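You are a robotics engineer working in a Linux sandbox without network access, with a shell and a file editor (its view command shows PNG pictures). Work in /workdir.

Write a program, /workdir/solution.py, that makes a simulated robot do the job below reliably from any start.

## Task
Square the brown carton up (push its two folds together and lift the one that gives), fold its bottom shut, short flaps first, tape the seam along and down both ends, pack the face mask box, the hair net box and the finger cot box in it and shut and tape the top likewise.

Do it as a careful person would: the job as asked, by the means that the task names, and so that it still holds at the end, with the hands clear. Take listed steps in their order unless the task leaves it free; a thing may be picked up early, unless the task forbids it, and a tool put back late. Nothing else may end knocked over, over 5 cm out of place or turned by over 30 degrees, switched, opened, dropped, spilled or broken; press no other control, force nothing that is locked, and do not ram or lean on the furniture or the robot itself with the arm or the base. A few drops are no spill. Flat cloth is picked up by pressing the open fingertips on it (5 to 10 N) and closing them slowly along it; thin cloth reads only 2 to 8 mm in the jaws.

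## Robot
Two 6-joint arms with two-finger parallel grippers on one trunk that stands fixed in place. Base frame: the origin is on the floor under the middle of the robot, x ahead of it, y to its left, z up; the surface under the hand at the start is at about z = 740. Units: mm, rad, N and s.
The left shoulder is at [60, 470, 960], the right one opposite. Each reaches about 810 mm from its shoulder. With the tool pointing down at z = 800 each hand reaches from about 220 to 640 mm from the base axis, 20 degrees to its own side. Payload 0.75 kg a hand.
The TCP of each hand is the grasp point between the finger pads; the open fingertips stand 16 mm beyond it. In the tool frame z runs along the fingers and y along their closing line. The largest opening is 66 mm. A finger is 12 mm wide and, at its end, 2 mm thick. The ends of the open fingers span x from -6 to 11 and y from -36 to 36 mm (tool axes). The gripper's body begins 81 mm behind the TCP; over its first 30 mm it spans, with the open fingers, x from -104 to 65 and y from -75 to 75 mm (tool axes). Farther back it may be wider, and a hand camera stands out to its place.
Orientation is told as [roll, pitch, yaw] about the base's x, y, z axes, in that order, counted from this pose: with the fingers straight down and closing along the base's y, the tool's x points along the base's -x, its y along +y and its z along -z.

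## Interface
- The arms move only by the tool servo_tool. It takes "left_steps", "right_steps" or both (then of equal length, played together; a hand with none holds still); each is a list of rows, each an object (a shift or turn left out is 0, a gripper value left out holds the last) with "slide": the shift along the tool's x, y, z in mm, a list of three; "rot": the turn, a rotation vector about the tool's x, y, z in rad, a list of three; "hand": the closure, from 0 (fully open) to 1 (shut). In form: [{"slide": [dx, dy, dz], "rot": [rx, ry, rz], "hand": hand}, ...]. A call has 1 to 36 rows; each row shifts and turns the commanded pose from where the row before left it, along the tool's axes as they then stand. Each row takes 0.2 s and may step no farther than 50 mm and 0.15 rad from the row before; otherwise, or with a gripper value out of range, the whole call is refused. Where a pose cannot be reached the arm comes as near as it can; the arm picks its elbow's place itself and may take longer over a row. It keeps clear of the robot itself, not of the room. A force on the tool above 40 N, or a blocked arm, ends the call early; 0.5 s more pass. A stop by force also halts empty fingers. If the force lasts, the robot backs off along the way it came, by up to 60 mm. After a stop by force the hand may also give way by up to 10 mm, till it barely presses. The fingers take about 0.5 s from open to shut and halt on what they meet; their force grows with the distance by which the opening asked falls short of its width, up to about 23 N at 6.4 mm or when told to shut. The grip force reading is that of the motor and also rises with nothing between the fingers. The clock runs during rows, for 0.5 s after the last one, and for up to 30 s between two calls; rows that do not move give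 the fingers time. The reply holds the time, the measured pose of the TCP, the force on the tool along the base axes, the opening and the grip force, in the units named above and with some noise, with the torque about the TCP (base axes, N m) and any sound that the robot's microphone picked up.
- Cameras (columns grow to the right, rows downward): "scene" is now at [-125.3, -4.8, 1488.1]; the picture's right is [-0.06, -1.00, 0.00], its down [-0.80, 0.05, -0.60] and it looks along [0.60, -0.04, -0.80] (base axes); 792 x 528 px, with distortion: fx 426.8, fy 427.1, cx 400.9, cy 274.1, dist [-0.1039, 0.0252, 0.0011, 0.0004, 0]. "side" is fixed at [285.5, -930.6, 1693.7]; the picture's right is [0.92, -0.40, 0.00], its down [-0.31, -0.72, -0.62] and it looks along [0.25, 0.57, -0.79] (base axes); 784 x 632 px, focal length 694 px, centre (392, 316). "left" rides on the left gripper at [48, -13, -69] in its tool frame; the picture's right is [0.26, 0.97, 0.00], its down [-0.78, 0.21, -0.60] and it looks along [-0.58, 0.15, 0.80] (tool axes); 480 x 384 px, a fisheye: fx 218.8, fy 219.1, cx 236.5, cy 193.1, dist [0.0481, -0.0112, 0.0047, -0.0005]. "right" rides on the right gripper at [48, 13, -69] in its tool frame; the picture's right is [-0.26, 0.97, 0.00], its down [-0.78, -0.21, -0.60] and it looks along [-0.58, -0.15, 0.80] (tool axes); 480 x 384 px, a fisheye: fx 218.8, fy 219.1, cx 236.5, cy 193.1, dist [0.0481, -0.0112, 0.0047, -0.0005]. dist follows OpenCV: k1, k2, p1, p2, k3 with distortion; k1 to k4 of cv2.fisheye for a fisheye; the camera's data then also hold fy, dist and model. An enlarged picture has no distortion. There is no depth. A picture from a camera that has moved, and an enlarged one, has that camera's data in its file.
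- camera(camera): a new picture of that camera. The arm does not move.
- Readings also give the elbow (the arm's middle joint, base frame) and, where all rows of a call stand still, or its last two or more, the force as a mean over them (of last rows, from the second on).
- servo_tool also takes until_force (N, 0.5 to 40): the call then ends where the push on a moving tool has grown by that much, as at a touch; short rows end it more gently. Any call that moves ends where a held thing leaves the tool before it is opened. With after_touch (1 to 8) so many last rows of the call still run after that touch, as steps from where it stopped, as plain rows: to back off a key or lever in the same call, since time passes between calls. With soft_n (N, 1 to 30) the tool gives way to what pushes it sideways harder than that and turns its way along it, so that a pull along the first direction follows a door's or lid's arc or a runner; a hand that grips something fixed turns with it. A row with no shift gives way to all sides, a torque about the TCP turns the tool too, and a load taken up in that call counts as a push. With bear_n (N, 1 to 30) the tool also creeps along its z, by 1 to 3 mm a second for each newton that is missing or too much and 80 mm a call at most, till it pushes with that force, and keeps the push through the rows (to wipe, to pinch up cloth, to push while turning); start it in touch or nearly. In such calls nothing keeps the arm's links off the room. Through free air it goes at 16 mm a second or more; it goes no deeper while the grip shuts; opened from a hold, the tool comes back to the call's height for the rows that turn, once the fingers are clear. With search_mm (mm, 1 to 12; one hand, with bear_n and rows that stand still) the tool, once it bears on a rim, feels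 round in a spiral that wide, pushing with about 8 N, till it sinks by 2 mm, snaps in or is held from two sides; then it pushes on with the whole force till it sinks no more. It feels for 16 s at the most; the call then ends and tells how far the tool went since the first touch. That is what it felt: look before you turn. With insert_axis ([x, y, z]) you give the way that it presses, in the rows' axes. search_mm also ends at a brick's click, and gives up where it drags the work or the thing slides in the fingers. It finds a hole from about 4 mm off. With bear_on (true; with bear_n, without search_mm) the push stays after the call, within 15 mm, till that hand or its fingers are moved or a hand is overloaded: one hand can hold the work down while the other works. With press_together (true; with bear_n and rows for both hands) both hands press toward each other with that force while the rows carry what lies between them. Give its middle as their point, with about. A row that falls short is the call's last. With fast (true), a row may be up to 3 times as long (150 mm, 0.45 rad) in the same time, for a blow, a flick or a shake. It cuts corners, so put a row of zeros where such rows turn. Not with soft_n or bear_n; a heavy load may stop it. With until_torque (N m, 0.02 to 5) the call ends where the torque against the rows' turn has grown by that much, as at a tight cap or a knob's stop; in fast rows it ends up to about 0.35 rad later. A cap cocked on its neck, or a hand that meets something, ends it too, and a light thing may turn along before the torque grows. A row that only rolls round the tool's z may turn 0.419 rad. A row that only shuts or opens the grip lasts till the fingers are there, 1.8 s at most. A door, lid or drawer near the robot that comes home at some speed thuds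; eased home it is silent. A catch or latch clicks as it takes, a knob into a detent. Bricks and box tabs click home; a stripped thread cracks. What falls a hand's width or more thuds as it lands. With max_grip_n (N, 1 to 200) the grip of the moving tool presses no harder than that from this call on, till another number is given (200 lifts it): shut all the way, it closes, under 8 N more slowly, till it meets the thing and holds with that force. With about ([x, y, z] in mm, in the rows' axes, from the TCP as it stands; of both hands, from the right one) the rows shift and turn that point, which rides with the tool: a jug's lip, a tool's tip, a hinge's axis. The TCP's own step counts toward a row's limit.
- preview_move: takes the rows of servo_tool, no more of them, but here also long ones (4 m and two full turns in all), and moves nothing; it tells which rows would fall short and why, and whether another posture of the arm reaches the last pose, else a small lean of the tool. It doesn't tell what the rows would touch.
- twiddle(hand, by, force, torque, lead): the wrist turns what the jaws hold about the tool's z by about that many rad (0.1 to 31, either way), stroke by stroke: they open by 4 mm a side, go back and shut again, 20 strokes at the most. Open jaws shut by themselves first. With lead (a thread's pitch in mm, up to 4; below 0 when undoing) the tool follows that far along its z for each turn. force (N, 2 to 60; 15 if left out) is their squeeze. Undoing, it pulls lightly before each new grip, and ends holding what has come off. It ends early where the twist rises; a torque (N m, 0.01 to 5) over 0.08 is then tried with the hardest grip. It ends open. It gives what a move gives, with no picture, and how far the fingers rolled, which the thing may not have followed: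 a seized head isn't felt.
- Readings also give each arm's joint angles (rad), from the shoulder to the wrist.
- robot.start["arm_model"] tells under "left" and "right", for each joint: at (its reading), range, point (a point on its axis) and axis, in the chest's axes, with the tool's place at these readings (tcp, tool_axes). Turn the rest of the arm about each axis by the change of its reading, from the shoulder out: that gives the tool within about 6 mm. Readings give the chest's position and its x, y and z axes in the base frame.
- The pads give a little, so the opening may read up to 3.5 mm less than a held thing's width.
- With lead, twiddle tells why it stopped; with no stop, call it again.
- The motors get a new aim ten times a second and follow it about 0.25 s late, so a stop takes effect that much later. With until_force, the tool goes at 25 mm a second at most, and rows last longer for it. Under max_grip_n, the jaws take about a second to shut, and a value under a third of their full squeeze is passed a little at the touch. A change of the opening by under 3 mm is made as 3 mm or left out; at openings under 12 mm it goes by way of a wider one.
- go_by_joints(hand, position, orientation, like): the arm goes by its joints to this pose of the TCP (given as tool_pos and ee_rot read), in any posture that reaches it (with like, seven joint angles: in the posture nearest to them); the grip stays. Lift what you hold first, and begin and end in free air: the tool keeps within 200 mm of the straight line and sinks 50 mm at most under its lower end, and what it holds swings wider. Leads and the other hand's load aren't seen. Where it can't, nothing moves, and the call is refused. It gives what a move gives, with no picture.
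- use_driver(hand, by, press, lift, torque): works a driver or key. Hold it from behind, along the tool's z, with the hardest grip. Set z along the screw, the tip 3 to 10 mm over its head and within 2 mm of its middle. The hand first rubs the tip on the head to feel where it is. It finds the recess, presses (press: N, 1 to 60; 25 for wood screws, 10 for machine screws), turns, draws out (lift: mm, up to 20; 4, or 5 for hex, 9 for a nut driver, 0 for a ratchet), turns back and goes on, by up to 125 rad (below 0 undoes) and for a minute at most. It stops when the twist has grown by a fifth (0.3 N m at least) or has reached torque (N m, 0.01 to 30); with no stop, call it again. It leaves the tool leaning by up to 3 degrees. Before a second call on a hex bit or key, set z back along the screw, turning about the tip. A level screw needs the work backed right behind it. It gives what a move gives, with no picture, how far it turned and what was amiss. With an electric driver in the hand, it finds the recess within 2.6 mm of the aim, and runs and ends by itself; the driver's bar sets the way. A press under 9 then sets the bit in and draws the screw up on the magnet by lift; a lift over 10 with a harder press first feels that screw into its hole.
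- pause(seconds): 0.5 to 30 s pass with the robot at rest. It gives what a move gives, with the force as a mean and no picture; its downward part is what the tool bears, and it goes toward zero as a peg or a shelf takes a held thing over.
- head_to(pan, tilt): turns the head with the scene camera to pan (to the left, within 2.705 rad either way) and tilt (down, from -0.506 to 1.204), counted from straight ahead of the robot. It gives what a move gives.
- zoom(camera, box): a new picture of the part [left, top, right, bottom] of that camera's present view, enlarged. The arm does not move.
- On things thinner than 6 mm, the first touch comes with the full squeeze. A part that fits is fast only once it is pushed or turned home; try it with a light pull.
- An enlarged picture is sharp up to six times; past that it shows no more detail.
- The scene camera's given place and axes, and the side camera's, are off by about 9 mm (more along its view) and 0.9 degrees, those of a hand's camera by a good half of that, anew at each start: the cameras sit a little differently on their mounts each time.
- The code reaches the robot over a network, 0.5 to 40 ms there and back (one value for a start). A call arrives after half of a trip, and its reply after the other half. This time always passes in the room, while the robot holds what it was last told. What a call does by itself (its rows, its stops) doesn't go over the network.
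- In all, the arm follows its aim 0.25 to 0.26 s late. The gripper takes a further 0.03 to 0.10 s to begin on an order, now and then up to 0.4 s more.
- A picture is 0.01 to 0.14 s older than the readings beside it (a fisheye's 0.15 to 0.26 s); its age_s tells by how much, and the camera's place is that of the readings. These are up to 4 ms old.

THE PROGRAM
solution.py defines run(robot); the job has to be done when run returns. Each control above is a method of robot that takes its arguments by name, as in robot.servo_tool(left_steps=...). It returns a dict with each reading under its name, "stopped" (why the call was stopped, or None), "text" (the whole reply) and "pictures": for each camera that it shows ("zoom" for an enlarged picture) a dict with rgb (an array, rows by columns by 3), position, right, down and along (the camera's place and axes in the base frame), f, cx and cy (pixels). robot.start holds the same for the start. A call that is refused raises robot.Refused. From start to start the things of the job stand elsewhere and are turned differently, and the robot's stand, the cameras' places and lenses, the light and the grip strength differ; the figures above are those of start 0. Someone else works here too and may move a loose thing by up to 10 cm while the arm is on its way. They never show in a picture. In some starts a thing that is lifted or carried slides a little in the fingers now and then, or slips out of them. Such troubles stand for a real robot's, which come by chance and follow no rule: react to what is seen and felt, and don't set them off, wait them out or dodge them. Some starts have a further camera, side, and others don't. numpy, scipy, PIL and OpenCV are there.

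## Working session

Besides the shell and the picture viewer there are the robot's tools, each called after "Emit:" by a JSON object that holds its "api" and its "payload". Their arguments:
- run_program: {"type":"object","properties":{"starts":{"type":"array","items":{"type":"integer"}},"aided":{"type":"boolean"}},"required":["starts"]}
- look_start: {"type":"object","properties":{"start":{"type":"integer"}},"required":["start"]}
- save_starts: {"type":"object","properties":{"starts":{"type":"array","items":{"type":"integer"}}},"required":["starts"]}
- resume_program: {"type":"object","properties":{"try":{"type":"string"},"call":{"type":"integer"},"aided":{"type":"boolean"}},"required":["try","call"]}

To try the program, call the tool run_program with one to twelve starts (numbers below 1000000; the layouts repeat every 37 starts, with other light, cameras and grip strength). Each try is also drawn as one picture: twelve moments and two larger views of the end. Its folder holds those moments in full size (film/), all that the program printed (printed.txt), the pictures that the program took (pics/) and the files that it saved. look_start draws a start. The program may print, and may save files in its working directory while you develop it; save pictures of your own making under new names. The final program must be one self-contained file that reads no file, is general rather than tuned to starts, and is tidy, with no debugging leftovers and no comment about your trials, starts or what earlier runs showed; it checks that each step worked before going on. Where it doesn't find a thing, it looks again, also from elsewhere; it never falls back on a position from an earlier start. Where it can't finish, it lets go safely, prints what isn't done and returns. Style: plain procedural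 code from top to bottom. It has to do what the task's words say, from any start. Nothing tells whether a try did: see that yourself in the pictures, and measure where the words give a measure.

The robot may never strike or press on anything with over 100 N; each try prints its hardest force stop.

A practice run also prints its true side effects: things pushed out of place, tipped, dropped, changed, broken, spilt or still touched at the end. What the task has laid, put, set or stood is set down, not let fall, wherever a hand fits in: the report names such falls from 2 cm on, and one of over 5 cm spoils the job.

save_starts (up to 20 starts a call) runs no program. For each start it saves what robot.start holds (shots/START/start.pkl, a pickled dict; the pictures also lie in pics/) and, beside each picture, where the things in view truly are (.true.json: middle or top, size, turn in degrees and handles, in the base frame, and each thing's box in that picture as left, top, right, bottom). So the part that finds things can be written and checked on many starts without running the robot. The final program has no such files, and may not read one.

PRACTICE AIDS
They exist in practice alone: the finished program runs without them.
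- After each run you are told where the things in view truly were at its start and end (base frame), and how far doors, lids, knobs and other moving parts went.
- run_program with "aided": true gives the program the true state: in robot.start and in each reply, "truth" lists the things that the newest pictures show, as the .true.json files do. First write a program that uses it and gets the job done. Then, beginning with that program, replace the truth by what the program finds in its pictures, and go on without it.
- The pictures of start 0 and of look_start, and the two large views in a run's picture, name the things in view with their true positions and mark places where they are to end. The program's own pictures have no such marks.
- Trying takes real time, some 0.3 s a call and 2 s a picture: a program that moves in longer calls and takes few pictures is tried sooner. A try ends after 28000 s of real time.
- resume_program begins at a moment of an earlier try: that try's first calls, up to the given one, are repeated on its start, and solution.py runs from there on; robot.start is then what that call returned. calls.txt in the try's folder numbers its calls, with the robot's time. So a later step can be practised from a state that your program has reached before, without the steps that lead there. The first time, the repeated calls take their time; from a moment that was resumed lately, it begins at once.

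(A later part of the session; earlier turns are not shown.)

```bash
cd /workdir && ls && ls dev tools
```

```text
__pycache__
dev
mk.sh
pics
runs
shots
solution.py
start0
tools
view
dev:
base.py
base_v1.py
cal.py
dbg.py
e1.py
e10.py
e11.py
e12.py
e13.py
e14.py
e15.py
e16.py
e17.py
e18.py
e19.py
e2.py
e20.py
e3.py
e4.py
e5.py
e6.py
e7.py
e8.py
e9.py
fit0.py
gun0.py

tools:
calfit.py
calmod.py
dry.py
lay.py
log.py
mont.py
ov.py
pic.py
res.py
sh.py
stiff.py
top.py
```

```bash
cd /workdir && cat dev/base.py
```

```text
import math
import numpy as np
import cv2
from scipy.spatial.transform import Rotation
from scipy.optimize import least_squares

S = {}
HANDS = ('left', 'right')
SIDE = {'left': 1.0, 'right': -1.0}
DOWN = np.diag([-1.0, 1.0, -1.0])
X, Y, Z = np.eye(3)
TABLE = 740.0
LIMITS = np.array([[-3.054, 3.054], [-1.815, 1.221], [0.035, 3.106], [-3.054, 3.054], [-1.832, 2.199], [-3.054, 3.054]])
GIVE = np.array([0.0, 2.6, 3.0, 12.0, 11.0, 12.0]) / 1000
SOFT = np.array([11.5, 3.5, 5.0, 12.0, 10.0, 20.0]) / 1000
DRAG = np.array([1.5, 6.0, 5.0, 1.5, 1.5, 3.0]) / 1000


class Failed(Exception):
    pass


# ---------------------------------------------------------------- geometry

def vec(*a):
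    return np.array(a, float)


def unit(v):
    v = np.asarray(v, float)
    return v / np.linalg.norm(v)


def rotm(v):
    return cv2.Rodrigues(np.asarray(v, float))[0]


def rotv(R):
    return Rotation.from_matrix(R).as_rotvec()


def turn(axis, deg):
    return rotm(unit(axis) * math.radians(deg))


def frame(z, y=None, x=None):
    """Tool axes with the fingers along z, and y or x as near to the given direction as can be."""
    z = unit(z)
    x = unit(np.cross(y, z)) if y is not None else unit(x - z * np.dot(x, z))
    return np.column_stack([x, np.cross(z, x), z])


def between(a, b, t):
    return a[0] + (b[0] - a[0]) * t, a[1] @ rotm(rotv(a[1].T @ b[1]) * t)


def rows_needed(a, b, step, spin):
    return max(1, math.ceil(max(np.linalg.norm(b[0] - a[0]) / step, np.linalg.norm(rotv(a[1].T @ b[1])) / spin) - 1e-6))


def tip(p, R, off=(2.5, 0, 16)):
    """The pose that puts a point of the tool, by default the fingertips' middle, at p."""
    return np.asarray(p, float) - R @ np.array(off, float), R


# ---------------------------------------------------------------- the arms' kinematics

def arm_points(hand, q):
    """Shoulder, elbow, wrist, TCP, tool axes and joint axes for six joint angles."""
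    s = -SIDE[hand]
    shoulder = vec(60, 470 * SIDE[hand], 960)
    upper = rotm(Z * s * q[0]) @ rotm(Y * q[1])
    elbow = shoulder + upper @ vec(59.55, 0, 300)
    fore = upper @ rotm(Y * (q[2] - math.pi / 2))
    wrist = elbow + fore[:, 0] * 300
    bent = fore @ rotm(X * s * q[3]) @ rotm(Y * q[4])
    R = bent @ rotm(X * s * q[5])
    tool = np.column_stack([-R[:, 2], R[:, 1], R[:, 0]])
    axes = np.array([Z * s, upper[:, 1], upper[:, 1], fore[:, 0] * s, bent[:, 1], bent[:, 0] * s])
    return shoulder, elbow, wrist, wrist + 199.8 * tool[:, 2], tool, axes


def tool_at(hand, q):
    return arm_points(hand, q)[3:5]


def arm_joints(hand, p, R, like=None):
    """Joint angles for a pose, with the elbow up and the wrist nearest to like; None if out of reach."""
    s = -SIDE[hand]
    w = p - 199.8 * R[:, 2] - vec(60, 470 * SIDE[hand], 960)
    az, r = math.atan2(w[1], w[0]), math.hypot(w[0], w[1])
    d, a = np.linalg.norm(w), 305.85
    if not 60 < d < a + 300:
        return None
    q1 = math.atan2(r, w[2]) - math.acos((a * a + d * d - 300 ** 2) / (2 * a * d)) - 0.19595
    q2 = math.pi - math.acos((a * a + 300 ** 2 - d * d) / (2 * a * 300)) + 0.19595
    M = (rotm(Z * az) @ rotm(Y * (q1 + q2 - math.pi / 2))).T @ np.column_stack([R[:, 2], R[:, 1], -R[:, 0]])
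    q4 = math.acos(np.clip(M[0, 0], -1, 1))
    both = [vec(s * az, q1, q2, s * math.atan2(k * M[1, 0], -k * M[2, 0]), k * q4, s * math.atan2(k * M[0, 1], k * M[0, 2])) for k in (1, -1)]
    return both[0] if like is None else min(both, key=lambda q: np.abs(q - like).sum())


def sag(hand, q):
    """How far the soft joints give under the weight of the arm and its load."""
    shoulder, elbow, wrist, p, R, axes = arm_points(hand, q)
    mass, centre = S['load'][hand]
    weights = [(0.8, shoulder * 0.3 + elbow * 0.7, 1), (0.73, elbow * 0.45 + wrist * 0.55, 2), (0.12, wrist + R[:, 2] * 45, 4),
               (0.6, p + R @ vec(-10, 0, -100), 5), (mass, p + R @ centre, 5)]
    torque = np.zeros(6)
    for m, c, last in weights:
        arms = c - np.array([shoulder, shoulder, elbow, wrist, wrist, wrist])
        torque[:last + 1] += (m * 0.00981 * (arms[:, 0] * axes[:, 1] - arms[:, 1] * axes[:, 0]))[:last + 1]
    return GIVE * torque


def strain(hand, q, push):
    """How far beyond its place the arm must be aimed for the fingertips to push with a force."""
    shoulder, elbow, wrist, p, R, axes = arm_points(hand, q)
    arms = p + R[:, 2] * 16 - np.array([shoulder, shoulder, elbow, wrist, wrist, wrist])
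    return SOFT * (np.cross(arms, push) * axes).sum(1) / 1000


# ---------------------------------------------------------------- readings and motion

def take(reply):
    if 'left_tool_pos' in reply:
        S['last'] = reply
    log_reply(reply)
    return reply


def read_pose(hand):
    r = S['last']
    return np.array(r[hand + '_tool_pos'], float), Rotation.from_euler('xyz', r[hand + '_ee_rot']).as_matrix() @ DOWN


def joints(hand):
    """The true joint angles: the readings with their calibrated offsets."""
    return np.delete(np.array(S['last'][hand + '_joint angles'], float), 2) + S['bias'][hand]


def pose(hand):
    return tool_at(hand, joints(hand))


def force(hand):
    return np.array(S['last'][hand + '_wrist_force'], float)


def width(hand):
    return S['last'][hand + '_grip_width']


def aim(hand):
    return tool_at(hand, S['q'][hand])


def resync(hand):
    """Takes the arm's present place as its aim, as the servo does after a stop."""
    S['q'][hand], S['sent'][hand], S['lead'][hand], S['push'][hand] = joints(hand), read_pose(hand), np.zeros(6), np.zeros(3)


def begin(robot):
    S.update(robot=robot, last=robot.start, q={}, sent={}, lead={}, push={})
    S['bias'] = {h: np.zeros(6) for h in HANDS}
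    S['mount'] = {h: np.zeros(6) for h in HANDS}
    S['load'] = {h: (0.0, np.zeros(3)) for h in HANDS}
    for h in HANDS:
        resync(h)


def jump(hand, q):
    """Goes by the joints to true joint angles, which also ties the servo's aim to ours."""
    order = q - S['bias'][hand] - sag(hand, q)
    p, R = tool_at(hand, order)
    rpy = Rotation.from_matrix(R @ DOWN).as_euler('xyz')
    S['q'][hand], S['sent'][hand], S['lead'][hand] = q, (p, R), np.zeros(6)
    take(S['robot'].go_by_joints(hand=hand, position=p.tolist(), orientation=rpy.tolist(), like=np.insert(order, 2, 0).tolist()))


def drive(ways, grip=None, push=None, **options):
    """Plays equally long lists of true joint angles, allowing for offsets, sag and friction. Returns why it stopped."""
    orders = {}
    for h, way in ways.items():
        orders[h] = [S['sent'][h]]
        pushes = np.linspace(S['push'][h], (push or {}).get(h, S['push'][h]), len(way) + 1)[1:]
        for q, S['push'][h] in zip(way, pushes):
            change = q - S['q'][h]
            limit = np.maximum(DRAG, np.abs(S['lead'][h]) - 0.2 * np.abs(change).max())
            S['lead'][h], S['q'][h] = np.clip(S['lead'][h] + 2 * change, -limit, limit), q
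            orders[h].append(tool_at(h, q - S['bias'][h] - sag(h, q) + strain(h, q, S['push'][h]) + S['lead'][h]))
    rows = {h: [] for h in ways}
    for k in range(len(next(iter(ways.values())))):
        n = max(rows_needed(o[k], o[k + 1], 49, 0.148) for o in orders.values())
        for h, o in orders.items():
            for i in range(n):
                (p, R), (p2, R2) = between(o[k], o[k + 1], i / n), between(o[k], o[k + 1], (i + 1) / n)
                rows[h].append({'slide': (R.T @ (p2 - p)).tolist(), 'rot': rotv(R.T @ R2).tolist()})
    for h in ways:
        S['sent'][h] = orders[h][-1]
        if grip and h in grip:
            rows[h][0]['hand'] = float(np.clip(1 - grip[h] / 66, 0, 1))
    total = len(next(iter(rows.values())))
    size = math.ceil(total / math.ceil(total / 36))
    for first in range(0, total, size):
        reply = take(S['robot'].servo_tool(**{h + '_steps': r[first:first + size] for h, r in rows.items()}, **options))
        if reply['stopped']:
            for h in HANDS:
                resync(h)
            return reply['stopped']
    return None


def move(left=None, right=None, step=35, spin=0.13, rest=0, **options):
    """Takes the hands along straight lines through lists of poses (p, R), in step with each other."""
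    goals = {h: list(w) for h, w in (('left', left), ('right', right)) if w is not None}
    at = {h: aim(h) for h in goals}
    ways = {h: [S['q'][h]] for h in goals}
    for k in range(max(len(w) for w in goals.values())):
        to = {h: w[min(k, len(w) - 1)] for h, w in goals.items()}
        n = max(rows_needed(at[h], to[h], step, spin) for h in goals)
        for h in goals:
            for i in range(n):
                q = arm_joints(h, *between(at[h], to[h], (i + 1) / n), ways[h][-1])
                if q is None:
                    raise Failed('the %s hand cannot reach %s' % (h, np.round(to[h][0])))
                ways[h].append(q)
        at = to
    return drive({h: w[1:] + w[-1:] * rest for h, w in ways.items()}, **options)


def go(hand, *poses, grip=None, push=None, **options):
    return move(**{hand: poses}, grip=None if grip is None else {hand: grip}, push=None if push is None else {hand: push}, **options)


def glide(left=None, right=None, pace=0.09, rest=0, **options):
    """Takes the arms along straight lines in joint space through lists of joint angles."""
    goals = {h: list(w) for h, w in (('left', left), ('right', right)) if w is not None}
    ways = {h: [S['q'][h]] for h in goals}
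    for k in range(max(len(w) for w in goals.values())):
        legs = {h: (ways[h][-1], w[min(k, len(w) - 1)]) for h, w in goals.items()}
        n = max(1, math.ceil(max(np.abs((b - a) * vec(1, 1, 1, 0.7, 0.8, 0.7)).max() for a, b in legs.values()) / pace))
        for h, (a, b) in legs.items():
            ways[h] += [a + (b - a) * (i + 1) / n for i in range(n)]
    return drive({h: w[1:] + w[-1:] * rest for h, w in ways.items()}, **options)


def jaws(hand, opening, **options):
    return drive({hand: [S['q'][hand]]}, grip={hand: opening}, **options)


def settle(*hands, within=1.5):
    """Nudges free hands till they rest where they are aimed."""
    for _ in range(4):
        off = [h for h in hands if np.linalg.norm(pose(h)[0] - aim(h)[0]) > within]
        if not off:
            return
        for h in off:
            S['lead'][h] = np.clip(S['lead'][h] + np.clip(arm_joints(h, *aim(h), joints(h)) - joints(h), -0.02, 0.02) * 0.9, -0.035, 0.035)
        drive({h: [S['q'][h]] * 2 for h in off})


# ---------------------------------------------------------------- cameras

def project(pic, P):
    """Pixels of base-frame points in a picture."""
    d = (np.asarray(P, float) - pic['position']) @ np.array([pic['right'], pic['down'], pic['along']]).T
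    k = pic.get('dist')
    if pic.get('model') == 'fisheye':
        r = np.hypot(d[..., 0], d[..., 1]) + 1e-9
        t = np.arctan2(r, d[..., 2])
        s = t * (1 + k[0] * t ** 2 + k[1] * t ** 4 + k[2] * t ** 6 + k[3] * t ** 8) / r
        x, y = d[..., 0] * s, d[..., 1] * s
    else:
        x, y = d[..., 0] / d[..., 2], d[..., 1] / d[..., 2]
        if k is not None:
            r2 = x * x + y * y
            s = 1 + k[0] * r2 + k[1] * r2 ** 2 + k[4] * r2 ** 3
            x, y = x * s + 2 * k[2] * x * y + k[3] * (r2 + 2 * x * x), y * s + k[2] * (r2 + 2 * y * y) + 2 * k[3] * x * y
    return np.stack([pic['cx'] + pic['f'] * x, pic['cy'] + pic.get('fy', pic['f']) * y], -1)


def rays(pic, uv):
    """Unit directions, in the base frame, of pixels."""
    uv = np.asarray(uv, float)
    flat = uv.reshape(-1, 1, 2)
    K = np.array([[pic['f'], 0, pic['cx']], [0, pic.get('fy', pic['f']), pic['cy']], [0, 0, 1]])
    if pic.get('model') == 'fisheye':
        xy = cv2.fisheye.undistortPoints(flat, K, np.array(pic['dist'], float))
    else:
        xy = cv2.undistortPoints(flat, K, np.array(pic.get('dist', np.zeros(5)), float))
    d = np.column_stack([xy.reshape(-1, 2), np.ones(len(flat))]) @ np.array([pic['right'], pic['down'], pic['along']])
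    return (d / np.linalg.norm(d, axis=1, keepdims=True)).reshape(uv.shape[:-1] + (3,))


def on_level(pic, uv, z):
    d = rays(pic, uv)
    return pic['position'] + d * ((z - pic['position'][2]) / d[..., 2:])
```

```bash
cd /workdir && cat dev/dbg.py && cat dev/e20.py && cat mk.sh && cat dev/gun0.py
```

```text
import pickle, os
LOG = []
np.set_printoptions(suppress=True, linewidth=200)
CAL = {11: {'left': ([-2.5, 3.5, 3.8, -.6, .4, 0], [-.76, .08, -.77, 1.17, 2.25, 2.62]), 'right': ([.3, .1, -8, -.1, .2, -.1], [-.15, -.21, .19, .71, -.04, -4.69])},
       36: {'left': ([5, -.9, -1.4, -.1, -.5, .1], [.33, .66, -.87, -.75, .37, -.86]), 'right': ([2.5, 4.1, -8.2, 0, -.4, 0], [.53, -.33, .62, -.02, -1.82, 2.93])},
       33: {'left': ([.4, 1.7, -4.4, .1, -.7, -.1], [-1.18, -.37, -.09, 3.51, .57, -.05]), 'right': ([-3, 5.2, 3.2, .6, -.2, .1], [2.34, -.94, 1.34, -5.34, -2.64, 1.6])}}


def use_cal(n):
    for h in HANDS:
        S['mount'][h], S['bias'][h] = vec(*CAL[n][h][0]), np.radians(CAL[n][h][1])
        resync(h)


def log_reply(r):
    S['n'] = S.get('n', 0) + 1
    LOG.append(({k: v for k, v in r.items() if k != 'pictures'}, None, pickle.dumps({k: v for k, v in S.items() if k not in ('robot', 'last', 'pics', 'truth')})))
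    if 'truth' in r:
        S['truth'] = r['truth']
    if r.get('stopped'):
        print('STOP', S['n'], r['stopped'])
        if S.get('strict', True):
            raise Failed('stopped')
    for k in r:
        if 'sound' in k or 'short' in k:
            print('NOTE', S['n'], k, r[k])


def snap(cam, box=None):
    r = take(S['robot'].camera(camera=cam) if box is None else S['robot'].zoom(camera=cam, box=[int(v) for v in box]))
    return r['pictures'][cam if box is None else 'zoom']


def truth(name=None):
    t = {x['name'].replace('brown carton ', ''): x for x in S.get('truth') or S['robot'].start.get('truth', [])}
    return t if name is None else t.get(name)


def angles():
    t = truth()
    return ' '.join('%s=%.0f' % (''.join(w[0] for w in n.split()[:2]), x['now']) for n, x in sorted(t.items()) if 'now' in x)


def st(tag, hands=HANDS):
    out = '%d %s' % (S.get('n', 0), tag)
    for h in hands:
        p, R = pose(h)
        out += ' | %s p%s e%s r%.1f F%s w%.0f' % (h[0], np.round(p).astype(int), np.round(p - aim(h)[0]).astype(int), np.degrees(np.linalg.norm(rotv(R @ aim(h)[1].T))), np.round(force(h)).astype(int), width(h))
    print(' '.join(out.split()).replace('[ ', '['))


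def save_log():
    pickle.dump(LOG, open('log.pkl', 'wb'))


def view(c, half=170, cam='side'):
    if 'cam_' + cam not in S:
        S['cam_' + cam] = {k: v for k, v in (S['robot'].start.get('pictures', {}).get(cam) or snap(cam)).items() if k != 'rgb'}
    u = project(S['cam_' + cam], c)
    return snap(cam, [max(0, u[0] - half), max(0, u[1] - half * 0.8), min(784, u[0] + half), min(632 if cam == 'side' else 528, u[1] + half * 0.8)])


def restore(robot):
    import base64
    S.update(pickle.loads(base64.b64decode(STATE)))
    S['robot'], S['last'] = robot, robot.start
    S.setdefault('push', {h: np.zeros(3) for h in HANDS})
    if 'left_tool_pos' not in robot.start:
        S['last'] = pickle.loads(base64.b64decode(LAST))


def run(robot):
    try:
        test(robot)
    except Failed as why:
        print('FAILED', why)
    finally:
        save_log()



def true_carton():
    """Centre, axes (left to right, front to back, top to bottom), shear, flap angles from the truth."""
    t = truth()
    shear = next(t[n]['now'] if n != 'back wall' else 180 - t[n]['now'] for n in ('left wall', 'right wall', 'back wall') if n in t)
    d = vec(math.cos(math.radians(shear)), math.sin(math.radians(shear)), 0)
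    A, B = [], []
    for name, along, mid, half in (('front', X, -d * 85, 51), ('right', d, X * 120, 47), ('back', -X, d * 85, 51), ('left', -d, -X * 120, 47)):
        mid = mid + np.cross(along, Z) * 1.75
        if name + ' wall' in t:
            A.append(mid); B.append(t[name + ' wall']['centre'])
        for end, s in (('top', -1), ('bottom', 1)):
            if '%s %s flap' % (name, end) in t:
                A.append(mid + Z * s * half); B.append(t['%s %s flap' % (name, end)]['pivot'])
    A, B = np.array(A), np.array(B, float)
    R = Rotation.align_vectors(B - B.mean(0), A - A.mean(0))[0].as_matrix()
    return B.mean(0) - R @ A.mean(0), R, shear


def cs():
    c, R, shear = true_carton()
    t = truth()
    f = lambda end: '/'.join('%.0f' % t['%s %s flap' % (n, end)]['now'] if '%s %s flap' % (n, end) in t else '-' for n in ('left', 'right', 'front', 'back'))
    return 'c%s yaw%.0f e_z%.2f b%s sh%.0f B%s T%s' % (c.round().astype(int), math.degrees(math.atan2(R[1, 0], R[0, 0])), R[2, 0], R[:, 2].round(2), shear, f('bottom'), f('top'))


cos, sin = lambda d: math.cos(math.radians(d)), lambda d: math.sin(math.radians(d))


def easy(h, pose):
    return min((arm_joints(h, *pose, vec(0, 0, 0, 0, k * 9, 0)) for k in (1, -1)), key=lambda q: abs(q[3]) + abs(q[5]))


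def short():
    s = cs()
    return s[:s.index('e_z')] + s[s.index('sh'):]


def stand():
    """Centre and level axes of the standing carton, e towards the right and a away from the robot."""
    c, C, th = true_carton()
    e = unit(C[:, 0] * vec(1, 1, 0))
    e = e if e[1] < 0 else -e
    return c, e, np.cross(Z, e)

def test(robot):
    restore(robot)
    c, C, th = true_carton()
    e = unit(C[:, 0] * vec(1, 1, 0)); a = np.cross(Z, e)
    pl, Rl = aim('left'); pr, Rr = aim('right')
    move([(pl - e * 100 + Z * 150, Rl)], [(pr + Z * 200, Rr)])
    F = c - (e * cos(th) + a * sin(th)) * 85 - a * 1.75
    c = F + a * 86.75
    RL = frame(e * cos(50) - Z * sin(50), x=-Z)
    gl = lambda back: tip(F - e * 35 + Z * 112 - RL[:, 2] * back - a * 2.5, RL)
    def on(k, phi, off=6, up=0, side=0):
        g, r = (np.interp(phi, (0, 90), (30, 0)), 64) if k > 0 else (45, np.interp(phi, (45, 90), (62, 52)))
        d, n = Z * cos(phi) - k * e * sin(phi), k * e * cos(phi) + Z * sin(phi)
        return tip(c + e * 121.75 * k + Z * (47 + up) + d * r + n * off + a * side, frame(-k * e * sin(g) - Z * cos(g), x=k * e))
    glide([easy('left', gl(70))], [easy('right', on(1, 0, 40, up=50))], grip={'right': 60, 'left': 30})
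    go('left', gl(30)); settle('left'); go('left', gl(0), step=10, rest=1); jaws('left', 0); print('grip', short())
    go('right', on(1, 0, 20))
    go('right', *[on(1, f, 4) for f in np.linspace(0, 105, 8)], step=12, rest=1); st('fold ' + short(), ['right'])
    go('right', *[on(1, f, 8) for f in (85, 65, 45)], step=20); print('free', short())
    RR = frame(-Z, x=e)
    def cage(h, tilt=0, opening=3.5):
        M = turn(e, tilt)
        return tip(c + a * 86.75 + Z * 51 + e * 62 + M @ (Z * h - a * (opening / 2 - 1.75)), M @ RR)
    go('right', (on(1, 45, 8)[0] * vec(1, 1, 0) + Z * cage(105)[0][2], RR), cage(105), grip=30); settle('right')
    go('right', cage(58), step=12, rest=1); jaws('right', 0); st('grip ' + short(), ['right'])
    jaws('left', 40); go('left', gl(80)); go('left', on(-1, 30, 30, up=40), on(-1, 30, 8), grip=60)
    go('left', *[on(-1, f, 4, side=-8) for f in np.linspace(40, 92, 6)], step=12, rest=2, push=-Z * 4); st('left ' + short(), ['left'])
    go('right', cage(58, 0, 24), grip=30, rest=2)
    go('right', cage(-6, 0, 24), step=8, rest=2, push=-Z * 4); st('cage ' + short(), ['right'])
    for t in (16, 32, 48):
        go('right', cage(-6, t - 8, 24), cage(-6, t, 24), spin=0.07, rest=1, push=-Z * 6); st('t%d %s' % (t, short()), ['right'])
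    view(c + Z * 80, 130)
#!/bin/bash
cd /workdir; cat dev/base.py dev/dbg.py "$@" > solution.py; python3 -m py_compile solution.py
ROLLER = vec(105, -57, 0)


def gunframe(t, a):
    a = math.radians(a)
    u = -Z * math.cos(a) + t * math.sin(a)
    w = np.cross(Z, t)
    return np.column_stack([u, np.cross(w, u), w])


def held(roller, G):
    return roller + G @ (S['PG'] - ROLLER), G @ S['RG']


def roller():
    p, R = pose('right')
    return (p + R @ S['RG'].T @ (ROLLER - S['PG'])).round().astype(int).tolist()


def in_hand(update=False):
    t = truth('red tape gun')
    if not t:
        return None
    p, R = pose('right')
    G = R @ S['RG'].T
    c, h = G.T @ (vec(*t['centre']) - p) + S['PG'], G.T @ (vec(*t['handles'][0]) - p) + S['PG']
    d = c - h
    pitch, yaw = math.degrees(math.atan2(-d[2], math.hypot(d[0], d[1]))), math.degrees(math.atan2(d[1], d[0])) - 10.3
    if update:
        M = turn(Y, pitch)
        S['PG'] = vec(-127.5, -27, 0) + M.T @ (S['PG'] - h)
        S['RG'] = M.T @ S['RG']
    return 'slip', (h - vec(-127.5, -27, 0)).round().tolist(), round(pitch), round(yaw)
```

```bash
cd /workdir && ls runs | tail -5 && ls runs/045_start11 runs/045_start11/* | head -50 && cat runs/045_start11/printed.txt | tail -20 && cat tools/res.py tools/dry.py tools/log.py tools/sh.py
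```

```text
041_start11
042_start11
043_start11
044_start11
045_start11
runs/045_start11/calls.txt
runs/045_start11/film.png
runs/045_start11/log.pkl
runs/045_start11/printed.txt
runs/045_start11/solution.py

runs/045_start11:
calls.txt
film
film.png
log.pkl
pics
printed.txt
solution.py

runs/045_start11/film:
00_129s.png
01_129s.png
02_141s.png
03_141s.png
04_151s.png
05_151s.png
06_159s.png
07_159s.png
08_169s.png
09_169s.png
10_174s.png
11_174s.png

runs/045_start11/pics:
139_zoom.json
139_zoom.png
grip c[ 366 -159  877] yaw-87 sh84 B42/-0/-2/0 T0/-0/1/0
91 fold c[366 -150 877] yaw-86 sh89 B42/101/0/0 T0/-0/1/0 | r p[371 -209 932] e[4 -3 5] r0.6 F[1 -2 7] w60
free c[ 365 -154  877] yaw-86 sh88 B42/65/0/-0 T0/-0/1/0
98 grip c[364 -155 877] yaw-87 sh88 B42/51/0/0 T0/-0/1/0 | r p[454 -204 998] e[1 0 -3] r0.6 F[6 4 2] w3
102 left c[365 -154 876] yaw-88 sh88 B80/51/-2/-0 T0/-0/0/0 | l p[353 -74 952] e[2 -3 13] r1.5 F[0 -2 10] w60
104 cage c[364 -153 876] yaw-88 sh88 B88/91/-2/-0 T0/-0/1/-0 | r p[441 -202 940] e[-2 3 3] r0.3 F[0 1 6] w31
105 t16 c[364 -153 876] yaw-88 sh88 B89/98/-2/8 T0/-0/0/0 | r p[440 -202 936] e[0 3 2] r0.3 F[4 6 8] w31
106 t32 c[363 -153 876] yaw-88 sh88 B89/103/-2/22 T0/-0/1/-0 | r p[440 -201 934] e[0 4 3] r0.5 F[6 5 7] w31
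107 t48 c[361 -155 876] yaw-89 sh88 B95/100/-3/32 T0/-0/3/-2 | r p[443 -203 937] e[4 2 10] r1.5 F[4 4 13] w29
import sys,pickle,base64,subprocess,glob
run,call=sys.argv[1],int(sys.argv[2])
run=glob.glob('/workdir/runs/'+run+'*')[0]
L=pickle.load(open(run+'/log.pkl','rb'))
st=None
for i,l in enumerate(L):
    s=pickle.loads(l[2]) if len(l)>2 else {'aim':l[1],'n':i+1}
    if 'left_tool_pos' in l[0]: last=l[0]
    if s['n']==call: st=s; break
subprocess.run(['/workdir/mk.sh']+sys.argv[3:])
open('/workdir/solution.py','a').write('\nSTATE = %r\nLAST = %r\n'%(base64.b64encode(pickle.dumps(st)),base64.b64encode(pickle.dumps(last))))
print(run.split('/')[-1],call)
subprocess.run(['python3','/workdir/tools/dry.py',sys.argv[1],sys.argv[2]])
"""Kinematic dry run of solution.py: dry.py START | dry.py RUN CALL"""
import sys,pickle,glob,io,contextlib,os,traceback,numpy as np
from scipy.spatial.transform import Rotation
N={}; exec(compile(open('/workdir/solution.py').read(),'solution.py','exec'),N)
os.chdir('/tmp')
class Fake:
    Refused=ValueError
    def __init__(s):
        s.truth=[]
        if len(sys.argv)>2:
            run=glob.glob('/workdir/runs/'+sys.argv[1]+'*')[0]; n=int(run.split('start')[-1])%37
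            for l in pickle.load(open(run+'/log.pkl','rb')):
                if 'left_tool_pos' in l[0]: s.start=l[0]
                if l[0].get('truth'): s.truth=l[0]['truth']
                if pickle.loads(l[2])['n']==int(sys.argv[2]): break
            s.pics=pickle.load(open(f'/workdir/shots/{n}/start.pkl','rb'))['pictures']; s.sent=dict(pickle.loads(l[2])['sent'])
        else:
            s.start=pickle.load(open(f'/workdir/shots/{int(sys.argv[1])%37}/start.pkl','rb')); s.pics=s.start['pictures']; s.sent=None
            import json
            T={}
            for f in glob.glob(f'/workdir/shots/{int(sys.argv[1])%37}/pics/*.true.json'):
                for t in json.load(open(f))['things']: T[t['name']]=t
            s.truth=s.start['truth']=list(T.values())
        s.r={k:v for k,v in s.start.items() if k!='pictures'}; s.n=0; s.t=0; s.warned=set()
        if s.sent is None: s.sent={h:(np.array(s.r[h+'_tool_pos']),Rotation.from_euler('xyz',s.r[h+'_ee_rot']).as_matrix()@N['DOWN']) for h in N['HANDS']}
    def reply(s,**k): s.n+=1; return dict(s.r,stopped=None,truth=s.truth,**k)
    def warn(s,m):
        if (s.n,m[:12]) not in s.warned: s.warned.add((s.n,m[:12])); print('DRY call',N['S'].get('n',0)+1,m,file=sys.stderr)
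    def clash(s,h,q):
        S=N['S']; q=q+S['bias'][h]+N['sag'](h,q); p,R=N['tool_at'](h,q); w=s.r[h+'_grip_width']/2
        parts={'finger':[(x,y*(w+t),z) for x,t,z in ((-3,2,16),(8,2,16),(-15,25,-35),(20,25,-35),(-26,10,-55),(30,10,-55)) for y in(-1,1)],
          'rail':[(x,y,z) for x in(-20,20) for y in(-75,0,75) for z in(-81,-106)],'bracket':[(x,y,z) for x in(-70,-112) for y in(-21,21) for z in(-100,-140)],
          'cam':[(65,y,z) for y in(-28,28) for z in(-75,-97)],'wrist':[(x,y,-200) for x in(-35,35) for y in(-35,35)]}
        for n,P in parts.items():
            P=p+np.array(P,float)@R.T
            if P[:,2].min()<(725 if n=='finger' else 742): s.warn('%s %s table %.0f'%(h[0],n,P[:,2].min()))
            for t in s.truth:
                if t['name'].endswith(' box') and t['centre'][2]<770:
                    d=P-np.array(t['centre']); a=np.radians(t.get('yaw',t.get('turn',0))); u=d[:,0]*np.cos(a)+d[:,1]*np.sin(a); v=-d[:,0]*np.sin(a)+d[:,1]*np.cos(a)
                    if ((abs(u)<58)&(abs(v)<26)&(d[:,2]<21)).any(): s.warn('%s %s box'%(h[0],n))
    def servo_tool(s,**k):
        for h in N['HANDS']:
            rows=k.get(h+'_steps',[])
            for row in rows:
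                p,R=s.sent[h]; p=p+R@np.array(row.get('slide',[0,0,0])); R=R@N['rotm'](row.get('rot',[0,0,0])); s.sent[h]=(p,R)
                q0=np.delete(s.r[h+'_joint angles'],2); q=N['arm_joints'](h,p,R,q0)
                if q is None: s.warn(h+' reach'); continue
                if (q<N['LIMITS'][:,0]).any() or (q>N['LIMITS'][:,1]).any(): s.warn(h+' limit %s'%q.round(2))
                if np.abs(q-q0).max()>.45: s.warn(h+' jump %s %s'%(q0.round(2),q.round(2)))
                s.r[h+'_joint angles']=list(np.insert(q,2,0)); s.r[h+'_tool_pos']=list(p); s.r[h+'_ee_rot']=list(Rotation.from_matrix(R@N['DOWN']).as_euler('xyz'))
                if 'hand' in row: s.r[h+'_grip_width']=66*(1-row['hand'])
                s.clash(h,q)
        s.t+=.5+.2*max(len(k.get(h+'_steps',[])) for h in N['HANDS'])
        return s.reply()
    def go_by_joints(s,hand,position,orientation,like):
        s.sent[hand]=(np.array(position),Rotation.from_euler('xyz',orientation).as_matrix()@N['DOWN']); s.r[hand+'_joint angles']=like
        return s.servo_tool(**{hand+'_steps':[{}]})
    def camera(s,camera): return s.reply(pictures={camera:s.pics[camera]})
    def zoom(s,camera,box): return s.reply(pictures={'zoom':s.pics[camera]})
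    def pause(s,**k): return s.reply()
    def head_to(s,**k): return s.reply()
f=Fake()
try:
    out=io.StringIO()
    with contextlib.redirect_stdout(out): N['run'](f)
    [print(l) for l in out.getvalue().splitlines() if l.startswith('FAILED')]
    print('dry ok',f.n,'calls %.0f s'%f.t)
except Exception: print(''.join(traceback.format_exc().splitlines(True)[-9:])[-900:])
"""log.py RUN [first] : per call time, forces, carton angles"""
import sys,pickle,glob,numpy as np
run=glob.glob('/workdir/runs/'+sys.argv[1]+'*')[0]; first=int(sys.argv[2]) if len(sys.argv)>2 else 0; last=int(sys.argv[3]) if len(sys.argv)>3 else 9999
for l in pickle.load(open(run+'/log.pkl','rb')):
    r=l[0]; n=pickle.loads(l[2])['n']
    if not first<=n<=last or 'left_tool_pos' not in r: continue
    t={x['name'].replace('brown carton ',''):x for x in r.get('truth',[])}
    f=lambda end:'/'.join('%.0f'%t['%s %s flap'%(k,end)]['now'] if '%s %s flap'%(k,end) in t else '-' for k in('left','right','front','back'))
    i=lambda v:','.join('%.0f'%x for x in v)
    print(n,r.get('t'),'L',i(r['left_tool_pos']),'F',i(r['left_wrist_force']),'R',i(r['right_tool_pos']),'F',i(r['right_wrist_force']),'sh',t.get('left wall',t.get('right wall',{})).get('now'),'B',f('bottom'),'T',f('top'))
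import glob,cv2,sys
exec(open('/workdir/tools/mont.py').read().split("if __name__")[0])
run,cols,w=sys.argv[1],int(sys.argv[2]),int(sys.argv[3])
fs=[f for f in sorted(glob.glob(f'/workdir/runs/{run}*/pics/*.png')) if not f.split('/')[-1].startswith('000') and (len(sys.argv)<5 or any(k in f.split('/')[-1] for k in sys.argv[4:]))]
ims=[cv2.imread(x) for x in fs]
mont([cv2.resize(i,(w,int(w*i.shape[0]/i.shape[1])),interpolation=cv2.INTER_AREA) for i in ims],cols,1,'/workdir/view/m.png',[f.split('/')[-1] for f in fs]); print(len(fs))
```

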